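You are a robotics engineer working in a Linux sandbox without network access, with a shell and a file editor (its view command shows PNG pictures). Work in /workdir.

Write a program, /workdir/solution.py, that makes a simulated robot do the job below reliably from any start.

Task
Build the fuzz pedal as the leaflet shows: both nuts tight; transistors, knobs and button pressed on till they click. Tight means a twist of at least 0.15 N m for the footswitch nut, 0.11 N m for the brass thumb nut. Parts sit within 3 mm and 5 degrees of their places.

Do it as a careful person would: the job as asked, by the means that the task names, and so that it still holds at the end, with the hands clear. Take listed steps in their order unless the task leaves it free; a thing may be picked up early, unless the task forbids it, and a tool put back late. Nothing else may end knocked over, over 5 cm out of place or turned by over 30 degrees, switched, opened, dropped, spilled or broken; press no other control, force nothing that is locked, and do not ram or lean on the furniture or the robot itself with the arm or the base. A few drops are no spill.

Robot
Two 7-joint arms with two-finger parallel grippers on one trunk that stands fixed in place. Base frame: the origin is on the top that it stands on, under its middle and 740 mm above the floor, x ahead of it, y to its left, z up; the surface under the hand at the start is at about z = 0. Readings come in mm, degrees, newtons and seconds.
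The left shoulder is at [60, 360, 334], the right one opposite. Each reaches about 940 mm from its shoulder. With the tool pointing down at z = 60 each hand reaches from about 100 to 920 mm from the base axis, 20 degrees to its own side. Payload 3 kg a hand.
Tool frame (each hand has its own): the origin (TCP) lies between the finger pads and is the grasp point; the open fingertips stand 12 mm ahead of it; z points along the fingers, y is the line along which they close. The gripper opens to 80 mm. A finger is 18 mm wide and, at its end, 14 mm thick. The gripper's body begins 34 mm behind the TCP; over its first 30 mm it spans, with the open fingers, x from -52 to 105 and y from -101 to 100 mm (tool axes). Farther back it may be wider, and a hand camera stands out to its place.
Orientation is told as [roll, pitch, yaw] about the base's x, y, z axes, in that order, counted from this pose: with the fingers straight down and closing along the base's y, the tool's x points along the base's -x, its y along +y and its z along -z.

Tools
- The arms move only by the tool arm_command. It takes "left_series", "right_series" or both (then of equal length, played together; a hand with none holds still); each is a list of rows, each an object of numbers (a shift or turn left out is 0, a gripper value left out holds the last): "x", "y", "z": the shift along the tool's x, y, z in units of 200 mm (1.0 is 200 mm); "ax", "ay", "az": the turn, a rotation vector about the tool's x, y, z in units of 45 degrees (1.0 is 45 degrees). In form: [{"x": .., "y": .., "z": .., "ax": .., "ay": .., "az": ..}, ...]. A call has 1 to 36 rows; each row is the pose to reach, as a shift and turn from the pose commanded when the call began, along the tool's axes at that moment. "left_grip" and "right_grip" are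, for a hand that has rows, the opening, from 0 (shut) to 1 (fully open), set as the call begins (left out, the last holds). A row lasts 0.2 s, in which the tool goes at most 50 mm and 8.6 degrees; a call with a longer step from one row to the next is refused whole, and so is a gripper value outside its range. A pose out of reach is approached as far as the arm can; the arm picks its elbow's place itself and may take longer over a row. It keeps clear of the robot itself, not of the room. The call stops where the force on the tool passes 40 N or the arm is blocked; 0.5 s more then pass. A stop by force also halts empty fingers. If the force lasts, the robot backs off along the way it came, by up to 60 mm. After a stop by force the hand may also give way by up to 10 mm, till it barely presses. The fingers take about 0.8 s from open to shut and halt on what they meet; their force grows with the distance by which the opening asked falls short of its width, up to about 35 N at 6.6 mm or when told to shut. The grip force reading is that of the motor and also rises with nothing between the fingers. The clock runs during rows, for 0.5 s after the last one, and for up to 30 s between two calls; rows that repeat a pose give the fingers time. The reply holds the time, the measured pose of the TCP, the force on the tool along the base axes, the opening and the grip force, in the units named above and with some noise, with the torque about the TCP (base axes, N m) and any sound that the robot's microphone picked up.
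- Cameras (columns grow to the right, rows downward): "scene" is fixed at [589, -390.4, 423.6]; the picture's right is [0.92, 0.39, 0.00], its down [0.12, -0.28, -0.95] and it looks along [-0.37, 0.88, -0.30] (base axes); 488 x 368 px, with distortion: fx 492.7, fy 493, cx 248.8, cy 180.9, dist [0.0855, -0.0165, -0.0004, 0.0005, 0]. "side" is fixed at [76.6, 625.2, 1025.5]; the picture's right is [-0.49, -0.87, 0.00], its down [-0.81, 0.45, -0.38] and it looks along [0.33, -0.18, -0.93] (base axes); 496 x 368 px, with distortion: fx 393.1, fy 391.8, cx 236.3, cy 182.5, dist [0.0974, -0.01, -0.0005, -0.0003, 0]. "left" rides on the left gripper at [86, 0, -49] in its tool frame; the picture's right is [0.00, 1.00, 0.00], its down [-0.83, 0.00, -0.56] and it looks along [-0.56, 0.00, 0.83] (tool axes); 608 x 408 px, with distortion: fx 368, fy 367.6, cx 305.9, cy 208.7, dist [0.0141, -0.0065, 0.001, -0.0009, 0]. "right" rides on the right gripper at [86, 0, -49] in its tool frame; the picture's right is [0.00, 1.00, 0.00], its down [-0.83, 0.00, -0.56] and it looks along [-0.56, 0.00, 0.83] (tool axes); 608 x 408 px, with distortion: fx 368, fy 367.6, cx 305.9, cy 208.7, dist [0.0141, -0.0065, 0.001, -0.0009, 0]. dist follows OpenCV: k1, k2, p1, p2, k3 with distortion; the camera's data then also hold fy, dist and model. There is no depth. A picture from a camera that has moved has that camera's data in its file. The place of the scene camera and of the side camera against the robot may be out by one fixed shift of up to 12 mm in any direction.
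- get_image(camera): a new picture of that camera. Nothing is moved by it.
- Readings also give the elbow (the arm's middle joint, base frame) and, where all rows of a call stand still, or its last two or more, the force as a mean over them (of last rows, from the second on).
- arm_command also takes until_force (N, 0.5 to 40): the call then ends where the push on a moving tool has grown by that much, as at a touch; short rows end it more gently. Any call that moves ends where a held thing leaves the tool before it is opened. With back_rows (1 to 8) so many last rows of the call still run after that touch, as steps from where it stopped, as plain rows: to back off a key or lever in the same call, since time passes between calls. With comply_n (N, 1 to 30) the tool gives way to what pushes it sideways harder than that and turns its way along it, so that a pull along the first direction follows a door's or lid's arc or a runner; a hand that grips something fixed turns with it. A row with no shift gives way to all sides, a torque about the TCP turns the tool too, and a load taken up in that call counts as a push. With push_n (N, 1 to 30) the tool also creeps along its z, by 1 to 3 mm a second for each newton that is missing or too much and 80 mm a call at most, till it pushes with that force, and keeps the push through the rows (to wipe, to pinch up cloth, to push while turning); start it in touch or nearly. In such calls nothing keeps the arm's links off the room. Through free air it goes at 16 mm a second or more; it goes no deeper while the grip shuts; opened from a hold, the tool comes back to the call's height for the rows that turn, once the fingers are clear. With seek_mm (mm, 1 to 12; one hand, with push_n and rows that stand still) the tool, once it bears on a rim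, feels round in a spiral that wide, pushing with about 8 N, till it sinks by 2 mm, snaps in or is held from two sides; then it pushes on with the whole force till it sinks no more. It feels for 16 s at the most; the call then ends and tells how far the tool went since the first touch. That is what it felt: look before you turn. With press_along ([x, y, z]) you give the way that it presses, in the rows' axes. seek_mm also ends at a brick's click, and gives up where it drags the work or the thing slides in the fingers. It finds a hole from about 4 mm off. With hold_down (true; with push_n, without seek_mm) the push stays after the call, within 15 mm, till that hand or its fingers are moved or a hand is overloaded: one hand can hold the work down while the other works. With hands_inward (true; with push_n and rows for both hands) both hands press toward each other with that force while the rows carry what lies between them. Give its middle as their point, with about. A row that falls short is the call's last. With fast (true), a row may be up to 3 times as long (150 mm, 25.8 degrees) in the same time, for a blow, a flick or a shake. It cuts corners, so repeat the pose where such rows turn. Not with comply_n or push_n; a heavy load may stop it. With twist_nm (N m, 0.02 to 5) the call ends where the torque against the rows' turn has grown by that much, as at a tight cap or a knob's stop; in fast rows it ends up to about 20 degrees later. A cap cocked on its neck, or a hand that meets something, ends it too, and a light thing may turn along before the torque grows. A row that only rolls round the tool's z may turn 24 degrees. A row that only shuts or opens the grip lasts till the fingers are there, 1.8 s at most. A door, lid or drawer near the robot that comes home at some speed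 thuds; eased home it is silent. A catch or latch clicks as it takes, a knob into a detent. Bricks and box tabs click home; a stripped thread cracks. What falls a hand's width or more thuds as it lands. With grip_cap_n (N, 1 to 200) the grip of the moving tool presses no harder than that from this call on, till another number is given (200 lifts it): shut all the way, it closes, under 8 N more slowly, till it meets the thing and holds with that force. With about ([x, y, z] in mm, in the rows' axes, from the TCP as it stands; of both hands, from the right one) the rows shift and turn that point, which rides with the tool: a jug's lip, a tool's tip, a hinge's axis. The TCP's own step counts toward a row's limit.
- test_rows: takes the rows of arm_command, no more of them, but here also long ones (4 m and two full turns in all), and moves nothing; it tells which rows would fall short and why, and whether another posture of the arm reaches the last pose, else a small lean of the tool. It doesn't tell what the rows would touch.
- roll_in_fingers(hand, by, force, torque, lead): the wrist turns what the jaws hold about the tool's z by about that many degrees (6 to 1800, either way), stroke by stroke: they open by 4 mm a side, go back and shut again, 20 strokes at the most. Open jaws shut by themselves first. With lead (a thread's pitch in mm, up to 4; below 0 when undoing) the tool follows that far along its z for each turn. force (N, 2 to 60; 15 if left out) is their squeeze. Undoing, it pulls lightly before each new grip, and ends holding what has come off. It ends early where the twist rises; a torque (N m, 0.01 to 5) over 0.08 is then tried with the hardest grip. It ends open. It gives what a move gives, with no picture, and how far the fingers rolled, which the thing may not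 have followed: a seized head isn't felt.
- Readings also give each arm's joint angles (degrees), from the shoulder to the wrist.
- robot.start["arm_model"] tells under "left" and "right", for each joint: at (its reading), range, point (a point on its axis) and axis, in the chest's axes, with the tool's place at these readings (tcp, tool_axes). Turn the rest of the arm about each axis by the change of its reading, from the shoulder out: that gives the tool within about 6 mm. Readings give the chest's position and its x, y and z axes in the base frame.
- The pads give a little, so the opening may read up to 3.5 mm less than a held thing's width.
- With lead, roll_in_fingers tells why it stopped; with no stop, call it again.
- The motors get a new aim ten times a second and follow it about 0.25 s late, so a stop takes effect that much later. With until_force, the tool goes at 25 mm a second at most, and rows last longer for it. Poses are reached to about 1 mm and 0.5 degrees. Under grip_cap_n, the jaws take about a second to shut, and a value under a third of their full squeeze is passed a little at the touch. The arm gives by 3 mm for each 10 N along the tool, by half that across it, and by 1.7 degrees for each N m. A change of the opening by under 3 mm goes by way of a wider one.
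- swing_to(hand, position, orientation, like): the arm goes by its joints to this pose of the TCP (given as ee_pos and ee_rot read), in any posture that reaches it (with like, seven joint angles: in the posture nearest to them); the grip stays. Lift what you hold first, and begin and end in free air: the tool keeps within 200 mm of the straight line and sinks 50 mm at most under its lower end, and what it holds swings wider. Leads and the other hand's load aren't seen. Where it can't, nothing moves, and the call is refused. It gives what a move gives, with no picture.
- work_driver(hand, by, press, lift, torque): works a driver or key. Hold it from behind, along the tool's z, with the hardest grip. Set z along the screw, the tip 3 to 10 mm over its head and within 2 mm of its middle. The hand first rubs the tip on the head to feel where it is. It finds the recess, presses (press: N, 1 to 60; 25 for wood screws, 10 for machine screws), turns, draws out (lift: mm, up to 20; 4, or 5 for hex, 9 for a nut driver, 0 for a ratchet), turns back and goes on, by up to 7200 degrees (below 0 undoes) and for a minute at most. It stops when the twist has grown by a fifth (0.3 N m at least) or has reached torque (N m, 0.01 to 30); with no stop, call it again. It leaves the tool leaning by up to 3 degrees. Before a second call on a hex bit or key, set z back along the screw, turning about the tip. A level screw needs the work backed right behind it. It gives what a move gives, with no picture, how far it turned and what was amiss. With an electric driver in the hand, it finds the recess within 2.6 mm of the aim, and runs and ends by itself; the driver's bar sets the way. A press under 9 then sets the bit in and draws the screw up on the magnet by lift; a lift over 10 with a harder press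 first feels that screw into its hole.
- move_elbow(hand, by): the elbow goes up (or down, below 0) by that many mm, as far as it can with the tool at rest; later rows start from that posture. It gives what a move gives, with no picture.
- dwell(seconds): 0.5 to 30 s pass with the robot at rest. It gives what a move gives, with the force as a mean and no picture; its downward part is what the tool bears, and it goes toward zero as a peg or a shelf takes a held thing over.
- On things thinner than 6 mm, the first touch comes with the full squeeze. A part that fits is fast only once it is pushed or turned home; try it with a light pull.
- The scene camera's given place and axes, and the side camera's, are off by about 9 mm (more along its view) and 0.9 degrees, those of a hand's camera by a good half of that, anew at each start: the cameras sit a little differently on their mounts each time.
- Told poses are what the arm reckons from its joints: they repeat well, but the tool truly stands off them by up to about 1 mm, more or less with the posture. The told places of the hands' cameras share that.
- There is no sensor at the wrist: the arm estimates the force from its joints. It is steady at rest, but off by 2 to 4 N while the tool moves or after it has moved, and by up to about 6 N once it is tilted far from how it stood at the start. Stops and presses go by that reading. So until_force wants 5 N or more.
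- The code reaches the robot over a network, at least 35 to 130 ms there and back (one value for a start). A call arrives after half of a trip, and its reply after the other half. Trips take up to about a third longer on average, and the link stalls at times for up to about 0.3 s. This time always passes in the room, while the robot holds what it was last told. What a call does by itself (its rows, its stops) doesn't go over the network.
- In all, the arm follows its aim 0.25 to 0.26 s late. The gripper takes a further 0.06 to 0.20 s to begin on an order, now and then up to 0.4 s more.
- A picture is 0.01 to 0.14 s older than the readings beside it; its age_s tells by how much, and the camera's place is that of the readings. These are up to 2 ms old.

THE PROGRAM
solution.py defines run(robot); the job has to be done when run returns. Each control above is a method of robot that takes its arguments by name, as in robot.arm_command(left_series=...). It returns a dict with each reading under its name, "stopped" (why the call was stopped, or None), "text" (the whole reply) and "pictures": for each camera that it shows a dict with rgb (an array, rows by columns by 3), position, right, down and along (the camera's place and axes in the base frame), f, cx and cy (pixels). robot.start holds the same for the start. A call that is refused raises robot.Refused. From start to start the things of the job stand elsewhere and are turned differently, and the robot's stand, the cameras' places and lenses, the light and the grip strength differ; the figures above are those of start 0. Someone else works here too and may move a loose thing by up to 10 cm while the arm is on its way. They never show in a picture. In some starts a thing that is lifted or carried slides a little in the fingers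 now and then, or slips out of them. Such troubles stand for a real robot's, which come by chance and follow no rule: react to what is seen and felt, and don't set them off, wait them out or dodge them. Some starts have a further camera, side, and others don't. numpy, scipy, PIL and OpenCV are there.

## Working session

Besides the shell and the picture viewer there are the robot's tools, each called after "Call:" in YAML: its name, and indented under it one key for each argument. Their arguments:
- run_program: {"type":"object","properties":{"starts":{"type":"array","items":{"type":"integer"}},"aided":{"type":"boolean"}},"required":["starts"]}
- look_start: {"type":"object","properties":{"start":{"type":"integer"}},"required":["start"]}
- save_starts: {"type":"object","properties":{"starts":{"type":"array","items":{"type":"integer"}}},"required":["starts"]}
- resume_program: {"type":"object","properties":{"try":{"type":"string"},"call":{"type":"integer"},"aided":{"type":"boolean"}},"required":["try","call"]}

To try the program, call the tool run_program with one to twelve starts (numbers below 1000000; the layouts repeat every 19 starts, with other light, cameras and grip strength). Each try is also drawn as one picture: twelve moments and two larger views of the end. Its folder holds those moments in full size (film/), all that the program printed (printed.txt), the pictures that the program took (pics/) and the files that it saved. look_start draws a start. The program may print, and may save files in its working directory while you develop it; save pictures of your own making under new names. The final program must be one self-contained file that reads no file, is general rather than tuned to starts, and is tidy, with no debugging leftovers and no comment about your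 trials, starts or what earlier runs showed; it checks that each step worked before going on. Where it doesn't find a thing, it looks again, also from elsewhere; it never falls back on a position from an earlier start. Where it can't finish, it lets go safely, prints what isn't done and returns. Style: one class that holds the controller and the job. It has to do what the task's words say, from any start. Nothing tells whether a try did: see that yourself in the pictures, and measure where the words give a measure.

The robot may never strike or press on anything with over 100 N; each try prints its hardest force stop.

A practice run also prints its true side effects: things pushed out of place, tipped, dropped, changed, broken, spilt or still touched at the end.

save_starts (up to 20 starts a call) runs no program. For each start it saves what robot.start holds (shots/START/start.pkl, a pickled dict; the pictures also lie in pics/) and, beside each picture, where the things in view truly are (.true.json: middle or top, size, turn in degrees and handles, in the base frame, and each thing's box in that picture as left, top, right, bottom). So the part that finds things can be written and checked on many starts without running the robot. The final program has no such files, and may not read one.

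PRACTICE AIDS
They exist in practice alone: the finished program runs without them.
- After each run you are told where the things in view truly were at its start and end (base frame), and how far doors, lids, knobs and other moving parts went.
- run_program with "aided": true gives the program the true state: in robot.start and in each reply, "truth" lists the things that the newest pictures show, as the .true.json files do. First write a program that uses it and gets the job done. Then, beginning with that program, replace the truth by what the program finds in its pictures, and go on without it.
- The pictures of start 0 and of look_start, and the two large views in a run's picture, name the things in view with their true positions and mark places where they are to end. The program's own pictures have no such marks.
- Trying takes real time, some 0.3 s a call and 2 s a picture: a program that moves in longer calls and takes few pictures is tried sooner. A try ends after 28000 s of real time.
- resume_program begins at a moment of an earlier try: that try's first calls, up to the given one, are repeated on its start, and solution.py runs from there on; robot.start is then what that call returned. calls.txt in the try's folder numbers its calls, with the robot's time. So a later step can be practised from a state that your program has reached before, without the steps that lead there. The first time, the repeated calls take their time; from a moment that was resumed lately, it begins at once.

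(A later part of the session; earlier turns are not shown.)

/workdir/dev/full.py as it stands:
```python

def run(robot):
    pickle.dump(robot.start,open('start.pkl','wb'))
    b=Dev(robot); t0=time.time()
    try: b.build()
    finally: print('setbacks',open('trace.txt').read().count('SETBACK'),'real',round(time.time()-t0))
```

```bash
cd /workdir; wc -l src/*.py dev/dev0.py dev/full.py; cat src/00_head.py src/10_init.py
```

```text
  185 src/00_head.py
   24 src/10_init.py
  332 src/20_arm.py
  219 src/30_see.py
  283 src/40_find.py
  235 src/50_handle.py
  126 src/60_job.py
   51 dev/dev0.py
    6 dev/full.py
 1461 total
"""Build the fuzz pedal as its leaflet shows.

Lengths are in mm, poses are 4 x 4 matrices in the base frame. A part's frame has its origin under
its middle, z up and x towards the end of the pedal that carries the tall stud.
"""
import heapq
from types import SimpleNamespace

import cv2
import numpy as np
from scipy.spatial.transform import Rotation


def box(x, y, length, width, low, high):
    return ('box', x, y, length / 2, width / 2, low, high)


def cylinder(x, y, diameter, low, high, top_diameter=None):
    return ('cylinder', x, y, diameter / 2, (top_diameter or diameter) / 2, low, high)


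def rim(x, y, diameter, height):
    return ('rim', x, y, diameter / 2, diameter / 2, height, height)


def frame(x=0.0, y=0.0, z=0.0, yaw=0.0, pitch=0.0, roll=0.0):
    pose = np.eye(4)
    pose[:3, :3] = Rotation.from_euler('xyz', [roll, pitch, yaw], degrees=True).as_matrix()
    pose[:3, 3] = x, y, z
    return pose


def nudge(vector):
    """The pose made of a shift and a rotation vector in degrees."""
    pose = np.eye(4)
    pose[:3, :3] = cv2.Rodrigues(np.radians(np.array(vector[3:], float)))[0]
    pose[:3, 3] = vector[:3]
    return pose


def offset(start, end):
    """Shift and rotation vector (degrees) from one pose to another, along the first one's axes."""
    change = inverse(start) @ end
    return np.r_[change[:3, 3], Rotation.from_matrix(change[:3, :3]).as_rotvec(degrees=True)]


def carry(pose, points):
    moved = points @ np.swapaxes(pose[..., :3, :3], -1, -2)
    return moved + (pose[:3, 3] if pose.ndim == 2 else pose[:, None, :3, 3])


def above(pose, rise):
    """The tool pose drawn back along the fingers till it is so much higher."""
    pose = np.array(pose)
    pose[..., :3, 3] += pose[..., :3, 2] * rise / np.minimum(pose[..., 2:3, 2], -0.5)
    return pose


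def heading(pose):
    return np.degrees(np.arctan2(pose[1, 0], pose[0, 0]))


def length(vectors):
    return np.sqrt((np.asarray(vectors) ** 2).sum(-1))


def solid(*gaps):
    """Signed distance from a box, given the distances from its faces."""
    gaps = np.array(gaps)
    return np.sqrt((np.maximum(gaps, 0) ** 2).sum(0)) + np.minimum(gaps.max(0), 0)


inverse = np.linalg.inv
BOTH = (1, -1)
HANDS = ('left', 'right')
FIXED = (0, 0, 0, 0, 0, 0)
DOWN = np.diag([-1.0, 1.0, -1.0, 1.0])

# The arm's links as (offset along x, twist about x, offset along z), and balls that cover each link.
LINKS = [(0, 0, 0), (0, -90, 0), (0, 90, 316), (82.5, 90, 0), (-82.5, -90, 384), (0, 90, 0), (88, 90, 0)]
WRIST_TO_TCP = 207
BALLS = np.array(
    [(0, 0, y, z, r) for y, z, r in ((-75, 0, 60), (-30, -50, 60), (0, -120, 60), (0, -180, 60))]
    + [(1, 0, y, z, r) for y, z, r in ((0, 75, 60), (-55, 35, 60), (-120, 0, 60), (-175, 0, 60))]
    + [(2, 0, 0, -85, 58), (2, 45, 30, -40, 56), (2, 82, 58, 0, 58)]
    + [(3, 0, 0, 56, 58), (3, -45, 45, 30, 56), (3, -82, 95, 0, 60)]
    + [(4, 0, 0, -220, 60), (4, 0, 45, -170, 50), (4, 0, 82, -120, 36), (4, 0, 92, -65, 40), (4, 0, 75, 0, 56)]
    + [(5, 0, 0, 5, 54), (5, 85, 32, 0, 52), (5, 88, -15, 0, 48), (6, 0, 0, 75, 48)]
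    + [(7, 0, y, z, r) for y in (-74, -38, 0, 38, 74) for z, r in ((-62, 30), (-95, 33))]
    + [(7, 0, 64, -122, 30), (7, 0, -64, -122, 30), (7, -28, 0, -62, 30), (7, -28, 0, -92, 30)]
    + [(7, 93, 0, -72, 25), (7, 50, 0, -100, 20), (7, 0, 0, -8, 20)], float)
HAND_CORNERS = np.array([(-52, y, z) for y in (-22, 0, 22) for z in (-46, -100)] + [(93.5, 0, -48), (112, 0, -80)]
                        + [(x, y, -38) for x in (-28, 28) for y in range(-100, 101, 25)])
OUTER_BALLS = slice(18, None)
INNER_BALLS = slice(0, 9)
PARKED = np.radians([0, -30, 0, -105, 0, 90, 0])

SHAPES = {
    'base': [box(0, 0, 180, 64, 2.5, 6), box(-62, 0, 27.8, 27.8, 6, 24.7), box(-62, 0, 21.6, 21.6, 24.7, 24.7),
             cylinder(-14, 0, 6, 6, 43), cylinder(70, 0, 6, 6, 55.8)]
    + [cylinder(x, 20 * side, 5, 6, 26) for x in (-4, 64) for side in BOTH]
    + [box(30 + 26.6 * end, 0, 2.8, 33.6, 6, 13.7) for end in BOTH]
    + [box(30 + 20.1 * end, 15.4 * side, 15.8, 2.8, 6, 13.7) for end in BOTH for side in BOTH],
    'battery': [box(0, 0, 48.5, 26.5, 0, 17.5)],
    'board': [box(0, 0, 103, 46, 0, 1.65), rim(-41.5, 0, 7.8, 1.65), rim(42.5, 0, 7.8, 1.65)]
    + [piece for side in BOTH for piece in (
        cylinder(-17.5, 13.5 * side, 16, 1.65, 6.1), rim(-17.5, 13.5 * side, 10.45, 6.1),
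        cylinder(10.5, 14.5 * side, 15.8, 1.65, 18.15), cylinder(10.5, 14.5 * side, 6, 18.15, 34.8))],
    'transistor': [cylinder(0, 0, 9.5, 0, 14.3)],
    'spacer': [cylinder(0, 0, 13, 0, 16.4), rim(0, 0, 7, 16.4)],
    'footswitch': [box(0, 0, 19.6, 19.6, 0, 27), cylinder(0, 0, 11.2, 27, 40), cylinder(0, 0, 7.7, 40, 49)],
    'cover': [box(0, 0, 172, 56, 0, 43), rim(-62, 0, 13.4, 43), rim(70, 0, 7.5, 43),
              rim(38, 14.5, 8.75, 43), rim(38, -14.5, 8.75, 43)],
    'thumb nut': [cylinder(0, 0, 15.6, 0, 10), rim(0, 0, 6.7, 10)],
    'footswitch nut': [cylinder(0, 0, 23.2, 0, 8.4), rim(0, 0, 12.6, 8.4)],
    'knob': [cylinder(0, 0, 17, 0, 14, 15), rim(0, 0, 11, 14.3)],
    'button': [cylinder(0, 0, 22, 0, 10)],
    'guitar knob': [cylinder(0, 0, 23.5, 0, 15, 22), rim(0, 0, 17.2, 15.5)],
    'guitar switch tip': [cylinder(0, 0, 12, 0, 17.2, 6.4)],
}
# The colours of each kind of thing and where they show; the first one is where the search for it starts.
PAINT = {
    'cover': [('yellow', rim(-42, 0, 8, 43)), ('yellow', box(0, 0, 164, 49, 43, 43)), ('plain', box(0, 0, 220, 104, 22, 22)),
              ('dark', rim(-62, 0, 3, 43))],
    'base': [('dark', rim(-62, 0, 8, 18)), ('dark', box(-62, 0, 24.5, 24.5, 24, 24)), ('dark', box(3.4, 0, 0.1, 30, 12, 12)),
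             ('dark', box(56.6, 0, 0.1, 30, 12, 12)), ('not dark', box(-62, 0, 46, 54, 6, 6)), ('plain', box(30, 0, 24, 14, 6, 6))],
    'board': [('green', rim(32, 0, 4, 1)), ('green', box(0, 0, 97, 40, 1, 1)), ('plain', box(0, 0, 115, 58, 0, 0)),
              ('light', rim(-17.5, 13.5, 13.2, 6)), ('light', rim(-17.5, -13.5, 13.2, 6))],
    'battery': [('green', rim(16, 0, 4, 17.5)), ('green', box(0, 0, 42, 22, 17.5, 17.5)), ('plain', box(0, 0, 68, 46, 9, 9))],
    'footswitch': [('blue', rim(0, 0, 16, 14)), ('blue', box(0, 0, 17, 17, 26, 26)), ('plain', rim(0, 0, 50, 14))],
    'transistor': [('red', rim(0, 0, 4, 12)), ('plain', rim(0, 0, 24, 8))],
    'thumb nut': [('yellow', rim(0, 0, 12, 9)), ('plain', rim(0, 0, 28, 5))],
    'spacer': [('light', rim(0, 0, 10, 16.7)), ('not light', rim(0, 0, 2, 16.7)), ('not light', rim(0, 0, 24, 14))],
    'knob': [('light', rim(0, 0, 13.5, 14)), ('not light', rim(0, 0, 28, 10)), ('not dark', rim(0, 0, 4, 14.7))],
    'footswitch nut': [('odd', rim(0, 0, 19, 9)), ('not light', rim(0, 0, 4, 9)), ('table', rim(0, 0, 42, 4)),
                       ('plain', rim(0, 0, 19, 9))],
    'button': [('dark', rim(0, 0, 17, 9)), ('dark', rim(0, 0, 7, 11)), ('not dark', rim(0, 0, 38, 5))],
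    'guitar knob': [('dark', rim(0, 0, 21.5, 12)), ('not dark', rim(0, 0, 9, 15)), ('not dark', rim(0, 0, 42, 7))],
    'guitar switch tip': [('light', rim(0, 0, 4, 14)), ('not light', rim(0, 0, 20, 10))],
}
# Points that are white on the battery's label, and green when it lies the other way round.
LABEL = np.array([(x, y, 17.5) for x, y in ((-5.5, 5), (2.5, 8), (2.5, 2.3), (-1, 2.2), (-2.7, -5), (2, -6.7))])
ANY_TURN = tuple(range(0, 360, 15))
SYMMETRY = {'base': (0,), 'battery': (0,), 'board': (0,), 'cover': (0,), 'footswitch': (0, 90, 180, 270)}
SEARCH_TURNS = {**dict.fromkeys(SYMMETRY, (-6, -3, 0, 3, 6)), 'footswitch': range(-42, 45, 7)}
# How a part is held: where (x, y), how far the fingertips stay over its foot, its width there, and the
# hand's turns. The first hold is for fitting the part, the others only for fetching it from a tight corner.
HOLDS = {
    'base': [(-14, 0, 28, 6, ANY_TURN[::2]), (-62, 0, 10, 27.8, (0, 90, 180, 270))],
    'battery': [(0, 0, 4, 26.5, (0, 180)), (0, 0, 4, 48, (90, 270)), (14, 0, 4, 26.5, (0, 180)), (-14, 0, 4, 26.5, (0, 180))],
    'board': [(10.5, 0, 5, 44.8, (0, 180))] + [(10.5, 14.5 * side, 20, 6, ANY_TURN[::2]) for side in BOTH],
    'transistor': [(0, 0, 6.5, 9.6, (0,)), (0, 0, 2, 9.6, (0,))],
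    'spacer': [(0, 0, 5, 13, (0,)), (0, 0, 2, 13, (0,))],
    'footswitch': [(0, 0, 10, 19.8, (0,)), (0, 0, 28, 11.8, (0, 22, 45, 68))],
    'cover': [(22, 0, 20, 56, (0, 180)), (-22, 0, 20, 56, (0, 180))],
    'thumb nut': [(0, 0, 2.5, 16, (0,))],
    'footswitch nut': [(0, 0, 2.5, 24, (0,))],
    'knob': [(0, 0, 3, 16.5, (0,))],
    'button': [(0, 0, 2.5, 22, (0,))],
}
# Leans of the hand, each with how far the part then stands ahead of the grasp point.
LEANS = [(0, 0), (-18, 0), (20, 0), (-34, 0), (40, 0), (-34, 4), (55, 3), (-34, 7), (55, 7)]
PECKS = [(0, 0), (1, 0), (-1, 0), (0, 1), (0, -1), (1.4, 1), (-1.4, -1), (1.4, -1), (-1.4, 1), (2.2, 0), (-2.2, 0)]
CALIBRATION_VIEWS = [(0, 0, (-70, -20, 200)), (0, 0, (70, -20, 200)), (60, 30, (0, 0, 200)), (120, 0, (0, -55, 170)),
                     (180, 25, (-70, -20, 210)), (180, 25, (70, -20, 210)), (240, 0, (0, 25, 220)), (300, 30, (0, -45, 190))]
HOVER = 72
WALL_GAP = 14
LARGE = ('cover', 'board', 'base')
# The leaflet's steps: part, what it goes on, its seat there, how far over the seat it is still clear, and the way.
STEPS = [SimpleNamespace(kind=kind, host=host, seat=frame(*seat), entry=entry, way=way) for kind, host, seat, entry, way in (
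    ('battery', 'base', (30, 0, 6), 8, 'lay'),
    ('board', 'base', (27.5, 0, 26), 31, 'lay'),
    ('transistor', 'board', (-17.5, 13.5, 1.65), 4.5, 'press'),
    ('transistor', 'board', (-17.5, -13.5, 1.65), 4.5, 'press'),
    ('spacer', 'base', (-14, 0, 27.65), 16.5, 'lay'),
    ('spacer', 'base', (70, 0, 27.65), 29.5, 'lay'),
    ('footswitch', 'base', (-62, 0, 18), 7, 'lay'),
    ('cover', 'base', (0, 0, 6), 62, 'lay'),
    ('thumb nut', 'cover', (70, 0, 43), 8, 'screw'),
    ('footswitch nut', 'cover', (-62, 0, 43), 20, 'screw'),
    ('knob', 'cover', (38, 14.5, 45), 11, 'press'),
    ('knob', 'cover', (38, -14.5, 45), 11, 'press'),
    ('button', 'cover', (-62, 0, 54), 9, 'press'))]
TIGHT = {'thumb nut': 0.11, 'footswitch nut': 0.15}
STRANGERS = ['guitar knob'] * 3 + ['guitar switch tip']
LEAFLET_LEAN = np.radians(27)
TRAVEL_FLOOR = 74


class PedalBuilder:
    """Controls both arms, finds the parts with the hand cameras and builds the pedal."""

    def __init__(self, robot):
        self.robot = robot
        self.wall = 530.0
        self.leaflet = frame(450, 600)
        self.things = [SimpleNamespace(kind=kind, pose=None, seat=None, near=None)
                       for kind in ['base'] + [step.kind for step in STEPS] + STRANGERS]
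        self.things[0].seat = np.eye(4)
        self.random, self.whim = np.random.default_rng(1), 0.0
        self.clouds = {}
        self.arms = [self.make_arm(hand) for hand in HANDS]

    def log(self, *words):
        print(*words)

    def trace(self, *words):
        pass
```

```bash
cd /workdir; cat src/20_arm.py
```

```text
    # ---------------------------------------------------------------- kinematics

    def make_arm(self, hand):
        model = self.robot.start['arm_model'][hand]
        side = -1 if hand == 'left' else 1
        sign = np.array([side, 1, side, -1, side, -1, side])
        zero = np.array([0, 0, 0, 0, 0, 180, 45 * side])
        limits = np.sort(np.radians(np.array(model['range']) * sign[:, None] + zero[:, None]), axis=1)
        arm = SimpleNamespace(
            name=hand, sign=sign, zero=zero, low=limits[:, 0], high=limits[:, 1],
            shoulder=np.add(model['point'][0], self.robot.start['chest position']),
            flange=frame(z=WRIST_TO_TCP), calibrated=False, load=None, roadmap=None,
            parked=PARKED + np.radians(zero) * (np.arange(7) == 6))
        arm.low[4], arm.high[4], arm.high[5] = np.radians([-135, 135, 195])
        self.note(self.robot.start, arm)
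        arm.flange = frame(z=WRIST_TO_TCP, yaw=45 * round(heading(inverse(self.links(arm, arm.q)[0, 7]) @ arm.pose) / 45))
        arm.aim, arm.camera = arm.pose, inverse(arm.pose) @ self.camera_pose(self.robot.start['pictures'][hand])
        return arm

    @staticmethod
    def links(arm, postures):
        """The frames of the seven links and of the tool, for each posture."""
        postures = np.atleast_2d(postures)
        frames = np.zeros((len(postures), 8, 4, 4))
        pose = np.eye(4)
        pose[:3, 3] = arm.shoulder
        for joint, (along, twist, up) in enumerate(LINKS):
            c, s = np.cos(postures[:, joint]), np.sin(postures[:, joint])
            ct, st = np.cos(np.radians(twist)), np.sin(np.radians(twist))
            step = np.zeros((len(postures), 4, 4))
            step[:, :3, 0] = np.c_[c, s * ct, s * st]
            step[:, :3, 1] = np.c_[-s, c * ct, c * st]
            step[:, :3, 2] = 0, -st, ct
            step[:, :, 3] = along, -st * up, ct * up, 1
            pose = frames[:, joint] = pose @ step
        frames[:, 7] = pose @ arm.flange
        return frames

    @staticmethod
    def postures(arm, poses, step=5):
        """All postures that give the tool poses, by the last joint's angle, and the pose that each one gives."""
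        last = np.arange(arm.low[6] + 0.05, arm.high[6], np.radians(step))
        index = np.repeat(np.arange(len(poses)), len(last))
        q7 = np.tile(last, len(poses))[:, None]
        hub = (np.asarray(poses) @ inverse(arm.flange))[index]
        x6 = hub[:, :3, 0] * np.cos(q7) - hub[:, :3, 1] * np.sin(q7)
        y6 = -hub[:, :3, 2]
        z6 = np.cross(x6, y6)
        reach = hub[:, :3, 3] - LINKS[6][0] * x6 - arm.shoulder
        bend, upper, fore = LINKS[3][0], LINKS[2][2], LINKS[4][2]
        a, b = np.hypot(upper, bend), np.hypot(fore, bend)
        found = []

        def dot(u, v):
            return (u * v).sum(1, keepdims=True)

        with np.errstate(invalid='ignore', divide='ignore'):
            q4 = np.arccos((a * a + b * b - dot(reach, reach)) / (2 * a * b))
            q4 += np.arctan2(upper, bend) + np.arctan2(fore, bend) - 2 * np.pi
            across = bend * (np.cos(q4) - 1) + upper * np.sin(q4)
            along = fore - bend * np.sin(q4) + upper * np.cos(q4)
            spread = np.arccos(along / np.hypot(dot(reach, x6), dot(reach, y6)))
            for wrist in BOTH:
                q6 = (np.arctan2(dot(reach, x6), dot(reach, y6)) + wrist * spread + 1) % (2 * np.pi) - 1
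                z5 = x6 * np.sin(q6) + y6 * np.cos(q6)
                x4 = (reach - along * z5) / across
                q5 = np.arctan2(dot(x4, z6), dot(x4, x6 * np.cos(q6) - y6 * np.sin(q6)))
                z3, x3 = x4 * np.sin(q4) + z5 * np.cos(q4), x4 * np.cos(q4) - z5 * np.sin(q4)
                for lean in BOTH:
                    q1, q2 = np.arctan2(lean * z3[:, 1:2], lean * z3[:, :1]), lean * np.arccos(z3[:, 2:])
                    x2 = np.c_[np.cos(q1) * np.cos(q2), np.sin(q1) * np.cos(q2), -np.sin(q2)]
                    q3 = np.arctan2(x3[:, 1:2] * np.cos(q1) - x3[:, :1] * np.sin(q1), dot(x3, x2))
                    found.append(np.c_[q1, q2, q3, q4, q5, q6, q7])
        found, index = np.vstack(found), np.tile(index, 4)
        valid = ((found > arm.low + 0.04) & (found < arm.high - 0.04)).all(1)
        return found[valid], index[valid]

    def follow(self, arm, postures, poses):
        """The postures that the arm takes on a short straight move to the poses, and whether it gets there."""
        postures = np.atleast_2d(postures).copy()
        for _ in range(10):
            frames = self.links(arm, postures)
            tool = frames[:, 7]
            turn = Rotation.from_matrix(poses[..., :3, :3] @ tool[:, :3, :3].transpose(0, 2, 1)).as_rotvec()
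            error = np.c_[(poses[..., :3, 3] - tool[:, :3, 3]) / 300, turn]
            axes = frames[:, :7, :3, 2]
            rates = np.concatenate([np.cross(axes, tool[:, None, :3, 3] - frames[:, :7, :3, 3]) / 300, axes], 2)
            step = rates @ np.linalg.solve(rates.transpose(0, 2, 1) @ rates + 1e-4 * np.eye(6), error[..., None])
            step = step[..., 0] * np.minimum(1, 0.3 / (np.abs(step).max(1) + 1e-9))
            postures += step
            if np.abs(error).max() < 1e-3:
                break
        inside = ((postures > arm.low + 0.015) & (postures < arm.high - 0.015)).all(1)
        return postures, inside & (np.abs(error).max(1) < 3e-3)

    def balls(self, arm, postures):
        frames = self.links(arm, postures)[:, BALLS[:, 0].astype(int)]
        return (frames[..., :3, :3] @ BALLS[:, 1:4, None])[..., 0] + frames[..., :3, 3]

    # ---------------------------------------------------------------- clearances

    def room_gap(self, points):
        """Distance of points from the walls, the leaflets, the mast and the feet of both arms."""
        x, y, z = np.moveaxis(points, -1, 0)
        u, v, _ = np.moveaxis(carry(inverse(self.leaflet), points), -1, 0)
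        gaps = [self.wall - y, y + 540, self.leaflet[0, 3] + 205 - x,
                solid(z * np.sin(LEAFLET_LEAN) - u * np.cos(LEAFLET_LEAN), v - 210, z - 268),
                solid(np.hypot(x, y) - 50, z - 70), solid(np.abs(x + 24) - 96, np.abs(y) - 28, np.abs(z - 92) - 16),
                np.hypot(x + 15 + 0.1 * z, y) - 28]
        for arm in self.arms:
            ahead, aside = x - arm.shoulder[0], y - arm.shoulder[1]
            gaps.append(solid(np.hypot(ahead - np.clip(ahead, -90, 0), aside) - 73 + 0.08 * z.clip(0, 140), z - 140))
            gaps.append(solid(np.abs(ahead + 70) - 88, np.abs(aside) - 94, z - 22))
        return np.min(gaps, 0)

    def tool_gap(self, poses, load=None, floor=-100.0):
        """The least distance of the hand and its load from the room, and from the zone that the robot keeps free."""
        hand = BALLS[BALLS[:, 0] == 7]
        balls, corners = carry(poses, hand[:, 1:4]), carry(poses, HAND_CORNERS)
        gaps = np.minimum(self.room_gap(balls), balls[..., 2] - floor) - hand[:, 4]
        gaps[:, -1] += 10
        gaps = [gaps] + [length(corners[..., :2] - arm.shoulder[:2] * (0.9, 0.98)) - 89 for arm in self.arms]
        if load:
            points = carry(poses @ load.grip, self.cloud(load.kind, 25))
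            gaps.append(np.minimum(self.room_gap(points) + 8, points[..., 2] - floor))
        return np.hstack(gaps).min(1)

    def arm_gap(self, arm, postures, floor=-100.0):
        """The least distance of the arm from the room and the robot, and of the hand and its load from a floor."""
        balls, radius = self.balls(arm, postures), BALLS[:, 4]
        other, limb = self.other(arm), (BALLS[:, 0] > 0) & (BALLS[:, 0] < 7)
        gap = (np.minimum(self.room_gap(balls[:, limb]), balls[:, limb, 2] - 45) - radius[limb]).min(1)
        gap = np.minimum(gap, self.wall - 60 - balls[:, 0, 1])
        for mine, theirs, sizes in ((OUTER_BALLS, balls[:, INNER_BALLS], radius[INNER_BALLS] + 8),
                                    (slice(4, None), self.balls(other, other.q), radius + 5)):
            own = balls[:, mine]
            square = (own ** 2).sum(2)[:, :, None] + (theirs ** 2).sum(2)[:, None] - 2 * own @ theirs.transpose(0, 2, 1)
            gap = np.minimum(gap, (np.sqrt(square.clip(0)) - radius[mine, None] - sizes).min((1, 2)))
        return np.minimum(gap, self.tool_gap(self.links(arm, postures)[:, 7], arm.load, floor))

    def cloud(self, kind, step=3.0):
        """Points on a part's edges and, for the cover, on its top."""
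        if (kind, step) not in self.clouds:
            points = self.edges(SHAPES[kind], step=step)[0]
            if kind == 'cover':
                points = np.vstack([points, [(x, y, 43) for x in np.arange(-80, 81, 3 * step) for y in (-16, 0, 16)]])
            self.clouds[kind, step] = points
        return self.clouds[kind, step]

    def hand_gap(self, poses, opening, but=None):
        """For each tool pose, how near the hand is to the known things; below zero if it meets the table."""
        poses = np.asarray(poses)
        near = [carry(thing.pose, self.cloud(thing.kind)) for thing in self.known(but)
                if length(thing.pose[:3, 3] - poses[:, :3, 3]).min() < 230]
        points = np.vstack(near + [np.full((1, 3), 1e4)])
        x, y, z = np.moveaxis((points - poses[:, None, :3, 3]) @ poses[:, :3, :3], -1, 0)
        y, half = np.abs(y), opening / 2
        gaps = np.min([solid(np.abs(x) - 9, np.abs(y - half - 7) - 7, z - 12),
                       solid(np.abs(x) - 11, np.abs(y - half - 15) - 11, z + 10),
                       solid(np.abs(x) - 32, y - 102, z + 34), solid(np.abs(x - 26) - 78, y - 22, z + 46)], 0).min(1)
        corners = np.vstack([HAND_CORNERS] + [(x, side * (half + 14), 12) for x in (-9, 9) for side in BOTH])
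        return np.where(carry(poses, corners)[..., 2].min(1) > 1, gaps, -1.0)

    def other(self, arm):
        return self.arms[arm is self.arms[0]]

    # ---------------------------------------------------------------- moving

    @staticmethod
    def note(reply, arm):
        roll, pitch, yaw = reply[arm.name + '_ee_rot']
        arm.pose = frame(*reply[arm.name + '_ee_pos'], yaw, pitch, roll) @ DOWN
        arm.q = np.radians(np.array(reply[arm.name + '_joint angles']) * arm.sign + arm.zero)
        arm.gap = reply[arm.name + '_finger_gap']
        arm.force = np.array(reply[arm.name + '_force'])
        arm.twist = reply[arm.name + '_wrist_torque'][2]

    def call(self, control, **arguments):
        reply = getattr(self.robot, control)(**arguments)
        for arm in self.arms:
            self.note(reply, arm)
        return reply

    def send(self, arm, changes, opening=None, **options):
        """Play rows of shifts and turns; the reply tells whether they were stopped."""
        options[arm.name + '_series'] = [dict(zip(('x', 'y', 'z', 'ax', 'ay', 'az'), row.tolist()))
                                         for row in np.array(changes) / np.repeat([200, 45], 3)]
        if opening is not None:
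            options[arm.name + '_grip'] = float(np.clip(opening / 80, 0, 1))
        reply = self.call('arm_command', **options)
        arm.aim = arm.pose if reply['stopped'] or 'out of reach' in reply['text'] else arm.aim @ nudge(changes[-1])
        self.check_loads()
        if reply['stopped'] and not options.keys() & {'until_force', 'twist_nm'}:
            raise RuntimeError('the hand was stopped on its way')
        return reply

    def check_loads(self):
        for arm in self.arms:
            if arm.load and arm.gap < arm.load.width - 3:
                thing, arm.load = arm.load, None
                self.lose(thing, arm.pose[:3, 3])
                raise RuntimeError(f'the {thing.kind} slipped out of the fingers')

    def move(self, arm, pose=None, step=35.0, opening=None, **options):
        """Take the tool straight to the pose."""
        change = np.zeros(6) if pose is None else offset(arm.aim, pose)
        count = int(np.clip(np.ceil(max(length(change[:3]) / step, length(change[3:]) / 7)), 1, 36))
        return self.send(arm, np.linspace(0, 1, count + 1)[1:, None] * change, opening, **options)

    def roll(self, arm, angle, opening=None, **options):
        """Set the fingers, then roll the tool about its own axis."""
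        angles = np.linspace(0, angle, int(abs(angle) / 23) + 2)
        return self.send(arm, angles[:, None] * (0, 0, 0, 0, 0, 1), opening, **options)

    def settle(self, arm, pose):
        """Go to a pose in free air and take out what the arm is then still off by."""
        reply = self.move(arm, pose)
        for _ in range(2):
            error = offset(arm.pose, pose)
            if reply['stopped'] or length(error[:2]) < 0.6 and abs(error[2]) < 1.5 and length(error[3:]) < 0.5:
                break
            reply = self.move(arm, arm.aim @ nudge(error))
        return reply

    def route(self, arm, goal):
        """Postures by which the arm can swing to the goal, clear of everything, or None."""
        ends = np.array([arm.q, goal])
        margin = min(20.0, self.arm_gap(arm, ends, TRAVEL_FLOOR - 20).min() - 2)
        if arm.roadmap is None:
            random = np.random.default_rng(0)
            side = np.sign(arm.shoulder[1])
            poses = [frame(x, y * side, z, yaw) @ DOWN for x, y, z, yaw in
                     random.uniform([150, -100, 200, -180], [560, 480, 620, 180], (400, 4))]
            arm.roadmap = random.permutation(self.postures(arm, poses, 25)[0])[:900]
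        tools = self.links(arm, ends)[:, 7]
        nodes = [ends, arm.parked[None]]
        for shift in ((0, 0, 60), (0, 0, 130), (60, 0, 100), (-50, 0, 100), (60, -60, 100), (60, 60, 100)):
            lifted, reached = self.follow(arm, ends, frame(*shift) @ tools)
            nodes.append(lifted[reached])
        nodes = np.vstack(nodes + [arm.roadmap])
        nodes = nodes[(self.arm_gap(arm, nodes, TRAVEL_FLOOR - 20) > 25) | (np.arange(len(nodes)) < 2)]
        weights = np.array([1.5, 1.5, 1.5, 1.2, 1, 1, 0.5])
        remaining = length((nodes - goal) * weights)
        queue, parents = [(0.0, 0.0, 0, 0)], {}
        for _ in range(6000):
            if not queue:
                break
            _, cost, node, parent = heapq.heappop(queue)
            if node in parents:
                continue
            count = int(np.abs(nodes[node] - nodes[parent]).max() / 0.05) + 2
            leg = np.linspace(nodes[parent], nodes[node], count)
            near = np.minimum(length(leg - ends[0]), length(leg - ends[1]))
            if node and (self.arm_gap(arm, leg, TRAVEL_FLOOR - 20) < np.minimum(20, margin + 30 * near)).any():
                continue
            parents[node] = parent
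            if node == 1:
                path = [1]
                while path[0]:
                    path.insert(0, parents[path[0]])
                return nodes[path]
            costs = cost + length((nodes - nodes[node]) * weights) + 0.3
            for after in np.r_[1, np.argsort(costs + remaining)[:30], np.argsort(costs)[:30]]:
                heapq.heappush(queue, (costs[after] + 1.5 * remaining[after], costs[after], after, node))
        return None

    def travel(self, arm, goal):
        """Swing to a posture; False if there is no way or the arm did not get there."""
        other = self.other(arm)
        if goal is not arm.parked and np.abs(other.q - other.parked).max() > 0.3:
            self.travel(other, other.parked)
        if np.abs(arm.q - goal).max() < 0.01:
            return True
        path = self.route(arm, goal)
        if path is None:
            return False
        legs = list(zip(path, path[1:]))
        while legs:
            start, end = legs.pop(0)
            track = self.links(arm, np.linspace(start, end, 9))[:, 7]
            bow = track[:, :3, 3] - np.linspace(track[0, :3, 3], track[-1, :3, 3], 9)
            if length(bow).max() > 120 or track[:, 2, 3].min() < track[[0, -1], 2, 3].min() - 30:
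                legs[:0] = [(start, (start + end) / 2), ((start + end) / 2, end)]
                continue
            angles = Rotation.from_matrix((track[-1] @ DOWN)[:3, :3]).as_euler('xyz', degrees=True)
            try:
                reply = self.call('swing_to', hand=arm.name, position=track[-1, :3, 3].tolist(),
                                  orientation=angles.tolist(), like=((np.degrees(end) - arm.zero) * arm.sign).tolist())
            except self.robot.Refused as refusal:
                self.trace('swing refused', refusal, arm, np.degrees(arm.q).round(1).tolist(), np.degrees(end).round(1).tolist())
                return False
            arm.aim = arm.pose if reply['stopped'] else track[-1]
            self.check_loads()
            if reply['stopped'] or length(offset(arm.pose, track[-1])[:3]) > 8:
                self.trace('swing stopped', reply['stopped'], offset(arm.pose, track[-1]), np.degrees(arm.q), np.degrees(end))
                arm.aim = arm.pose
                return False
            self.trace('swing', arm, end)
        return True

    def options(self, arm, poses, rise=0.0, margin=12.0):
        """The best posture for each tool pose that the arm can take and also reach from `rise` above it.

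        Gives (cost, index of the pose, posture above it), cheapest first.
        """
        poses = np.reshape(poses, (-1, 4, 4))
        free = np.flatnonzero(self.tool_gap(poses) > margin) if len(poses) else []
        if not len(free):
            return []
        low, index = self.postures(arm, poses[free], 5 if len(free) < 40 else 10)
        if not len(low):
            return []
        other, index = self.other(arm), free[index]
        standing, other.q = other.q, other.parked
        slack = np.minimum(low - arm.low, arm.high - low)
        cost = (np.clip(0.45 - slack, 0, None) ** 2).sum(1) * 25 + 0.25 * (low[:, [2, 4]] ** 2).sum(1)
        cost += 0.12 * length(low - arm.q) + 8 * np.clip(low[:, 3] + 0.8, 0, None)
        gap = np.concatenate([self.arm_gap(arm, low[start:start + 1000]) for start in range(0, len(low), 1000)])
        cost += (np.clip(45 - gap, 0, None) / 20) ** 2 + self.whim * self.random.random(len(poses))[index]
        order = np.lexsort((cost, index))
        order = order[gap[order] > margin]
        order = order[np.arange(len(order)) - np.searchsorted(index[order], index[order]) < 8]
        high, index, cost = low[order], index[order], cost[order]
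        for share in (0.5, 1) if rise and len(order) else ():
            high, reached = self.follow(arm, high, above(poses[index], rise * share))
            cost = np.where(reached & (self.arm_gap(arm, high) > margin), cost, np.inf)
        other.q = standing
        best = {}
        for i in np.argsort(cost):
            if np.isfinite(cost[i]):
                best.setdefault(index[i], (cost[i], index[i], high[i]))
        return list(best.values())
```

```bash
cd /workdir; cat src/30_see.py
```

```text
    # ---------------------------------------------------------------- seeing

    def look(self, arm):
        picture = self.robot.get_image(camera=arm.name)['pictures'][arm.name]
        return self.make_view(arm, picture)

    @staticmethod
    def make_view(arm, picture):
        rgb = cv2.GaussianBlur(np.asarray(picture['rgb'], np.float32), (0, 0), 0.6)
        fingers = [box(0, side * (arm.gap / 2 + 8), 20, 17, -40, 13) for side in BOTH]
        screens = [(fingers, np.eye(4))] + ([(SHAPES[arm.load.kind], arm.load.grip)] if arm.load else [])
        return SimpleNamespace(
            arm=arm, tool=arm.pose, rgb=rgb, screens=screens, load=arm.load, lines=None, tints=None,
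            focal=np.array([picture['f'], picture.get('fy', picture['f'])]),
            centre=np.array([picture['cx'], picture['cy']]), bend=picture.get('dist', np.zeros(5)))

    @staticmethod
    def project(view, points, into=None):
        local = carry(inverse(view.tool @ view.arm.camera) if into is None else into, points)
        flat = local[..., :2] / np.maximum(local[..., 2:], 1)
        square = (flat ** 2).sum(-1, keepdims=True).clip(0, 2)
        k1, k2, p1, p2 = view.bend[:4]
        skew = np.array([p2, p1])
        flat = flat * (1 + k1 * square + k2 * square ** 2 + 2 * (flat @ skew)[..., None]) + square * skew
        return flat * view.focal + view.centre

    @staticmethod
    def framed(view, pixels, border=5):
        return ((pixels > border) & (pixels < np.array(view.rgb.shape[1::-1]) - border - 1)).all(-1)

    @staticmethod
    def sample(view, pixels, image=None):
        grid = pixels.reshape(len(pixels), -1, 2).astype(np.float32)
        values = cv2.remap(view.rgb if image is None else image, grid, None, cv2.INTER_LINEAR)
        return values.reshape(*pixels.shape[:-1], -1)

    @staticmethod
    def edges(solids, eye=(300.0, 0.0, 300.0), step=1.2):
        """Points on the edges of the solids and on their outlines as seen from the eye, and their directions."""
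        points, directions = [], []

        def line(start, end):
            span = np.subtract(end, start)
            size = length(span)
            count = int(np.ceil(size / step / (1 + size / 80)))
            points.append(start + span * ((np.arange(count) + 0.5) / max(count, 1))[:, None])
            directions.append(np.tile(span / max(size, 1e-6), (count, 1)))

        for form, x, y, a, b, low, high in solids:
            if form == 'box':
                ring = [(x - a, y - b), (x + a, y - b), (x + a, y + b), (x - a, y + b)]
                for corner, before in zip(ring, ring[-1:] + ring):
                    line((*corner, low), (*corner, high))
                    for z in {low, high}:
                        line((*corner, z), (*before, z))
                continue
            turn = np.linspace(0, 2 * np.pi, max(12, int(2 * np.pi * a / step)), endpoint=False)
            for z, radius in {(low, a), (high, b)}:
                points.append(np.c_[x + radius * np.cos(turn), y + radius * np.sin(turn), z + 0 * turn])
                directions.append(np.c_[-np.sin(turn), np.cos(turn), 0 * turn])
            toward = np.arctan2(eye[1] - y, eye[0] - x)
            aside = np.arccos(a / max(a, np.hypot(eye[0] - x, eye[1] - y)))
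            for angle in (toward - aside, toward + aside):
                c, s = np.cos(angle), np.sin(angle)
                line((x + a * c, y + a * s, low), (x + b * c, y + b * s, high))
        return np.vstack(points), np.vstack(directions)

    @staticmethod
    def hidden(points, eye, solids, grow=-0.1):
        """Which points have one of the solids between them and the eye."""
        rays = eye - points
        rays[np.abs(rays) < 1e-9] = 1e-9
        covered = np.zeros(len(points), bool)
        for form, x, y, a, b, low, high in solids:
            if low == high:
                continue
            if form == 'cylinder':
                a = b = min(a, b)
            one = (np.array([x - a - grow, y - b - grow, low - 0.01]) - points) / rays
            two = (np.array([x + a + grow, y + b + grow, high + grow]) - points) / rays
            enter, leave = np.minimum(one, two), np.maximum(one, two)
            if form == 'cylinder':
                off = points[:, :2] - (x, y)
                square, mixed = (rays[:, :2] ** 2).sum(1), (off * rays[:, :2]).sum(1)
                root = np.sqrt(np.maximum(mixed ** 2 - square * ((off ** 2).sum(1) - (a + grow) ** 2), 0))
                enter[:, :2], leave[:, :2] = ((-mixed - root) / square)[:, None], ((root - mixed) / square)[:, None]
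            covered |= np.maximum(enter.max(1), 0) < np.minimum(leave.min(1), 1)
        return covered

    @staticmethod
    def round_off(points, directions, eye, radius=2.0):
        """The battery's edge points moved onto the outline of its rounded edges, and which ones lie on it."""
        half = np.abs(points).max(0) / (1, 1, 2)
        points = points - (0, 0, half[2])
        core = points.clip(radius - half, half - radius)
        normals = np.cross(directions, eye - core - (0, 0, half[2]))
        normals *= np.sign((normals * (points - core)).sum(1, keepdims=True)) / length(normals)[:, None]
        seen = (normals * (points - core) >= 0).all(1) & ((points == core).sum(1) == 1)
        return core + radius * normals + (0, 0, half[2]), seen

    def in_sight(self, view, points, thing=None):
        """Which points are in the picture and not behind the fingers, their load or a known thing."""
        eye = (view.tool @ view.arm.camera)[:3, 3]
        seen = self.framed(view, self.project(view, points))
        screens = [(solids, view.tool @ pose) for solids, pose in view.screens[:1 if thing and thing is view.load else 2]]
        screens += [(SHAPES[other.kind], other.pose) for other in self.known(thing)
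                    if len(points) and length(other.pose[:3, 3] - points).min() < 160]
        for solids, pose in screens:
            into = inverse(pose)
            seen &= ~self.hidden(carry(into, points), carry(into, eye), solids, 0.3)
        return seen

    def outline(self, view, thing, pose=None, step=1.2):
        """The thing's edge points that show in the picture: in its own frame, as pixels, and their normals."""
        pose = thing.pose if pose is None else pose
        eye = (inverse(pose) @ view.tool @ view.arm.camera)[:3, 3]
        points, directions = self.edges(SHAPES[thing.kind], eye, step)
        if thing.kind == 'battery':
            points, seen = self.round_off(points, directions, eye)
        else:
            seen = ~self.hidden(points, eye, SHAPES[thing.kind])
        seen &= self.in_sight(view, carry(pose, points), thing)
        pixels = self.project(view, carry(pose, points[seen]))
        along = self.project(view, carry(pose, points[seen] + 0.05 * directions[seen])) - pixels
        return points[seen], pixels, along[:, ::-1] * (-1, 1) / (length(along)[:, None] + 1e-9)

    def nearest_edges(self, view, pixels, normals, reach):
        """How far along its normal each pixel is from an edge in the picture, and how clear that edge is."""
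        steps = np.arange(-reach - 1, reach + 1.01, 0.5)
        colours = self.sample(view, pixels[:, None] + steps[:, None] * normals[:, None])
        slope = length(colours[:, 2:] - colours[:, :-2])
        contrast = slope / (colours[:, 1:-1].mean(2) + 25)
        peaks = (slope[:, 1:-1] >= slope[:, :-2]) & (slope[:, 1:-1] > slope[:, 2:])
        merit = peaks * np.minimum(contrast[:, 1:-1], 0.3) * np.exp(-1.5 * (steps[2:-2] / reach) ** 2)
        rows, best = np.arange(len(pixels)), merit.argmax(1) + 1
        before, peak, after = slope[rows, best - 1], slope[rows, best], slope[rows, best + 1]
        misses = steps[best + 1] + 0.25 * (before - after) / np.minimum(before - 2 * peak + after, -1e-6)
        return misses, np.clip((contrast[rows, best] - 0.03) / 0.1, 0, 1) * peaks.any(1)

    def fit(self, things, views, spread, camera_spread=FIXED, reaches=(4, 2.5, 1.5, 1.5), guides=None):
        """Shift the things, and the camera on its mount, till their edges lie on those of the pictures.

        The spreads say how far each may be off along and about its axes. Gives the share of edge
        points that were found, and their number.
        """
        arm = views[0].arm
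        stiffness = 2 / (np.r_[np.tile(spread, len(things)), camera_spread] + 1e-4) ** 2
        total = np.zeros(len(stiffness))
        for reach in reaches:
            blocks = []
            for number, thing in enumerate(things):
                for view, guide in zip(views, guides or views):
                    points, pixels, normals = self.outline(view, thing)
                    if len(points) < 4:
                        continue
                    into = inverse(view.tool @ arm.camera) @ thing.pose
                    local = carry(into, points)
                    pull = np.c_[normals, -(normals * local[:, :2]).sum(1) / local[:, 2]] * view.focal[0] / local[:, 2:]
                    rates = np.zeros((len(points), len(total)))
                    own = pull @ into[:3, :3]
                    rates[:, 6 * number:6 * number + 6] = np.c_[own, np.radians(np.cross(points, own))]
                    rates[:, -6:] = -np.c_[pull, np.radians(np.cross(local, pull))]
                    misses, clear = self.nearest_edges(view, pixels, normals, reach)
                    if guides:
                        misses, clear = ((self.project(view, points, guide) - pixels) * normals).sum(1), clear * 0 + 1
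                    blocks.append((rates, misses, clear))
            if not blocks:
                return 0.0, 0
            rates, misses, clear = map(np.concatenate, zip(*blocks))
            change = np.zeros(len(total))
            for _ in range(8):
                weighted = rates.T * (clear / (1 + ((misses - rates @ change) / (reach / 3.5)) ** 2) ** 2)
                change = np.linalg.solve(weighted @ rates + np.diag(stiffness), weighted @ misses - stiffness * total)
            total += change
            for thing, own in zip(things, change.reshape(-1, 6)):
                thing.pose = thing.pose @ nudge(own)
            arm.camera = arm.camera @ nudge(change[-6:])
        return np.mean(np.minimum(2 * clear, 1) * (np.abs(misses - rates @ change) < 0.9)), len(misses)

    @staticmethod
    def line_maps(view):
        """For eight directions and three tolerances, how clearly an edge with that normal is near each pixel."""
        if view.lines is None:
            level = cv2.blur(view.rgb.mean(2), (3, 3)) + 25
            across, down = (cv2.Sobel(view.rgb, -1, *order, scale=1 / 8) / level[..., None] for order in ((1, 0), (0, 1)))
            maps = []
            for angle in np.arange(8) * np.pi / 8:
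                c, s = float(np.cos(angle)), float(np.sin(angle))
                merit = np.clip((length(across * c + down * s) - 1.3 * length(down * c - across * s) - 0.015) / 0.1, 0, 1)
                maps.append([cv2.GaussianBlur(cv2.dilate(merit, np.ones((size, size))), (0, 0), 0.5 * size)
                             for size in (1, 3, 6)])
            view.lines = np.array(maps, np.float16).swapaxes(0, 1)
        return view.lines

    def match(self, view, thing, pose, shifts, tolerance):
        """How well the thing's edges fit the picture at each shift from the pose."""
        points, _, normals = self.outline(view, thing, pose, 2.5)
        if len(points) < 8:
            return np.zeros(len(shifts))
        keep = slice(None, None, len(points) // 120 + 1)
        pixels = self.project(view, carry(pose, points[keep]) + shifts[:, None])
        turn = np.round(np.arctan2(normals[keep, 1], normals[keep, 0]) * 8 / np.pi).astype(int) % 8
        inside = self.framed(view, pixels, 1)
        columns, rows = np.moveaxis(np.round(pixels).astype(int) * inside[..., None], -1, 0)
        return (self.line_maps(view)[tolerance][turn, rows, columns] * inside).mean(1, dtype=float)

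    def search(self, view, thing, radius, turns=(0,)):
        """Put the thing where it fits the picture best, within the radius and among the turns."""
        pixel = length((view.tool @ view.arm.camera - thing.pose)[:3, 3]) / view.focal[0]
        tolerance = 2 if radius > 25 * pixel else 1
        steps = np.arange(0, radius, (2 * tolerance - 0.5) * pixel)
        steps = np.r_[-steps[:0:-1], steps]
        shifts = np.array([(x, y, 0) for x in steps for y in steps if np.hypot(x, y) <= radius])
        poses = [frame(*thing.pose[:3, 3], turn) @ frame(*-thing.pose[:3, 3]) @ thing.pose for turn in turns]
        scores = np.array([self.match(view, thing, pose, shifts, tolerance) for pose in poses])
        turn, shift = np.unravel_index(scores.argmax(), scores.shape)
        thing.pose = frame(*shifts[shift]) @ poses[turn]
        return scores.max()
```

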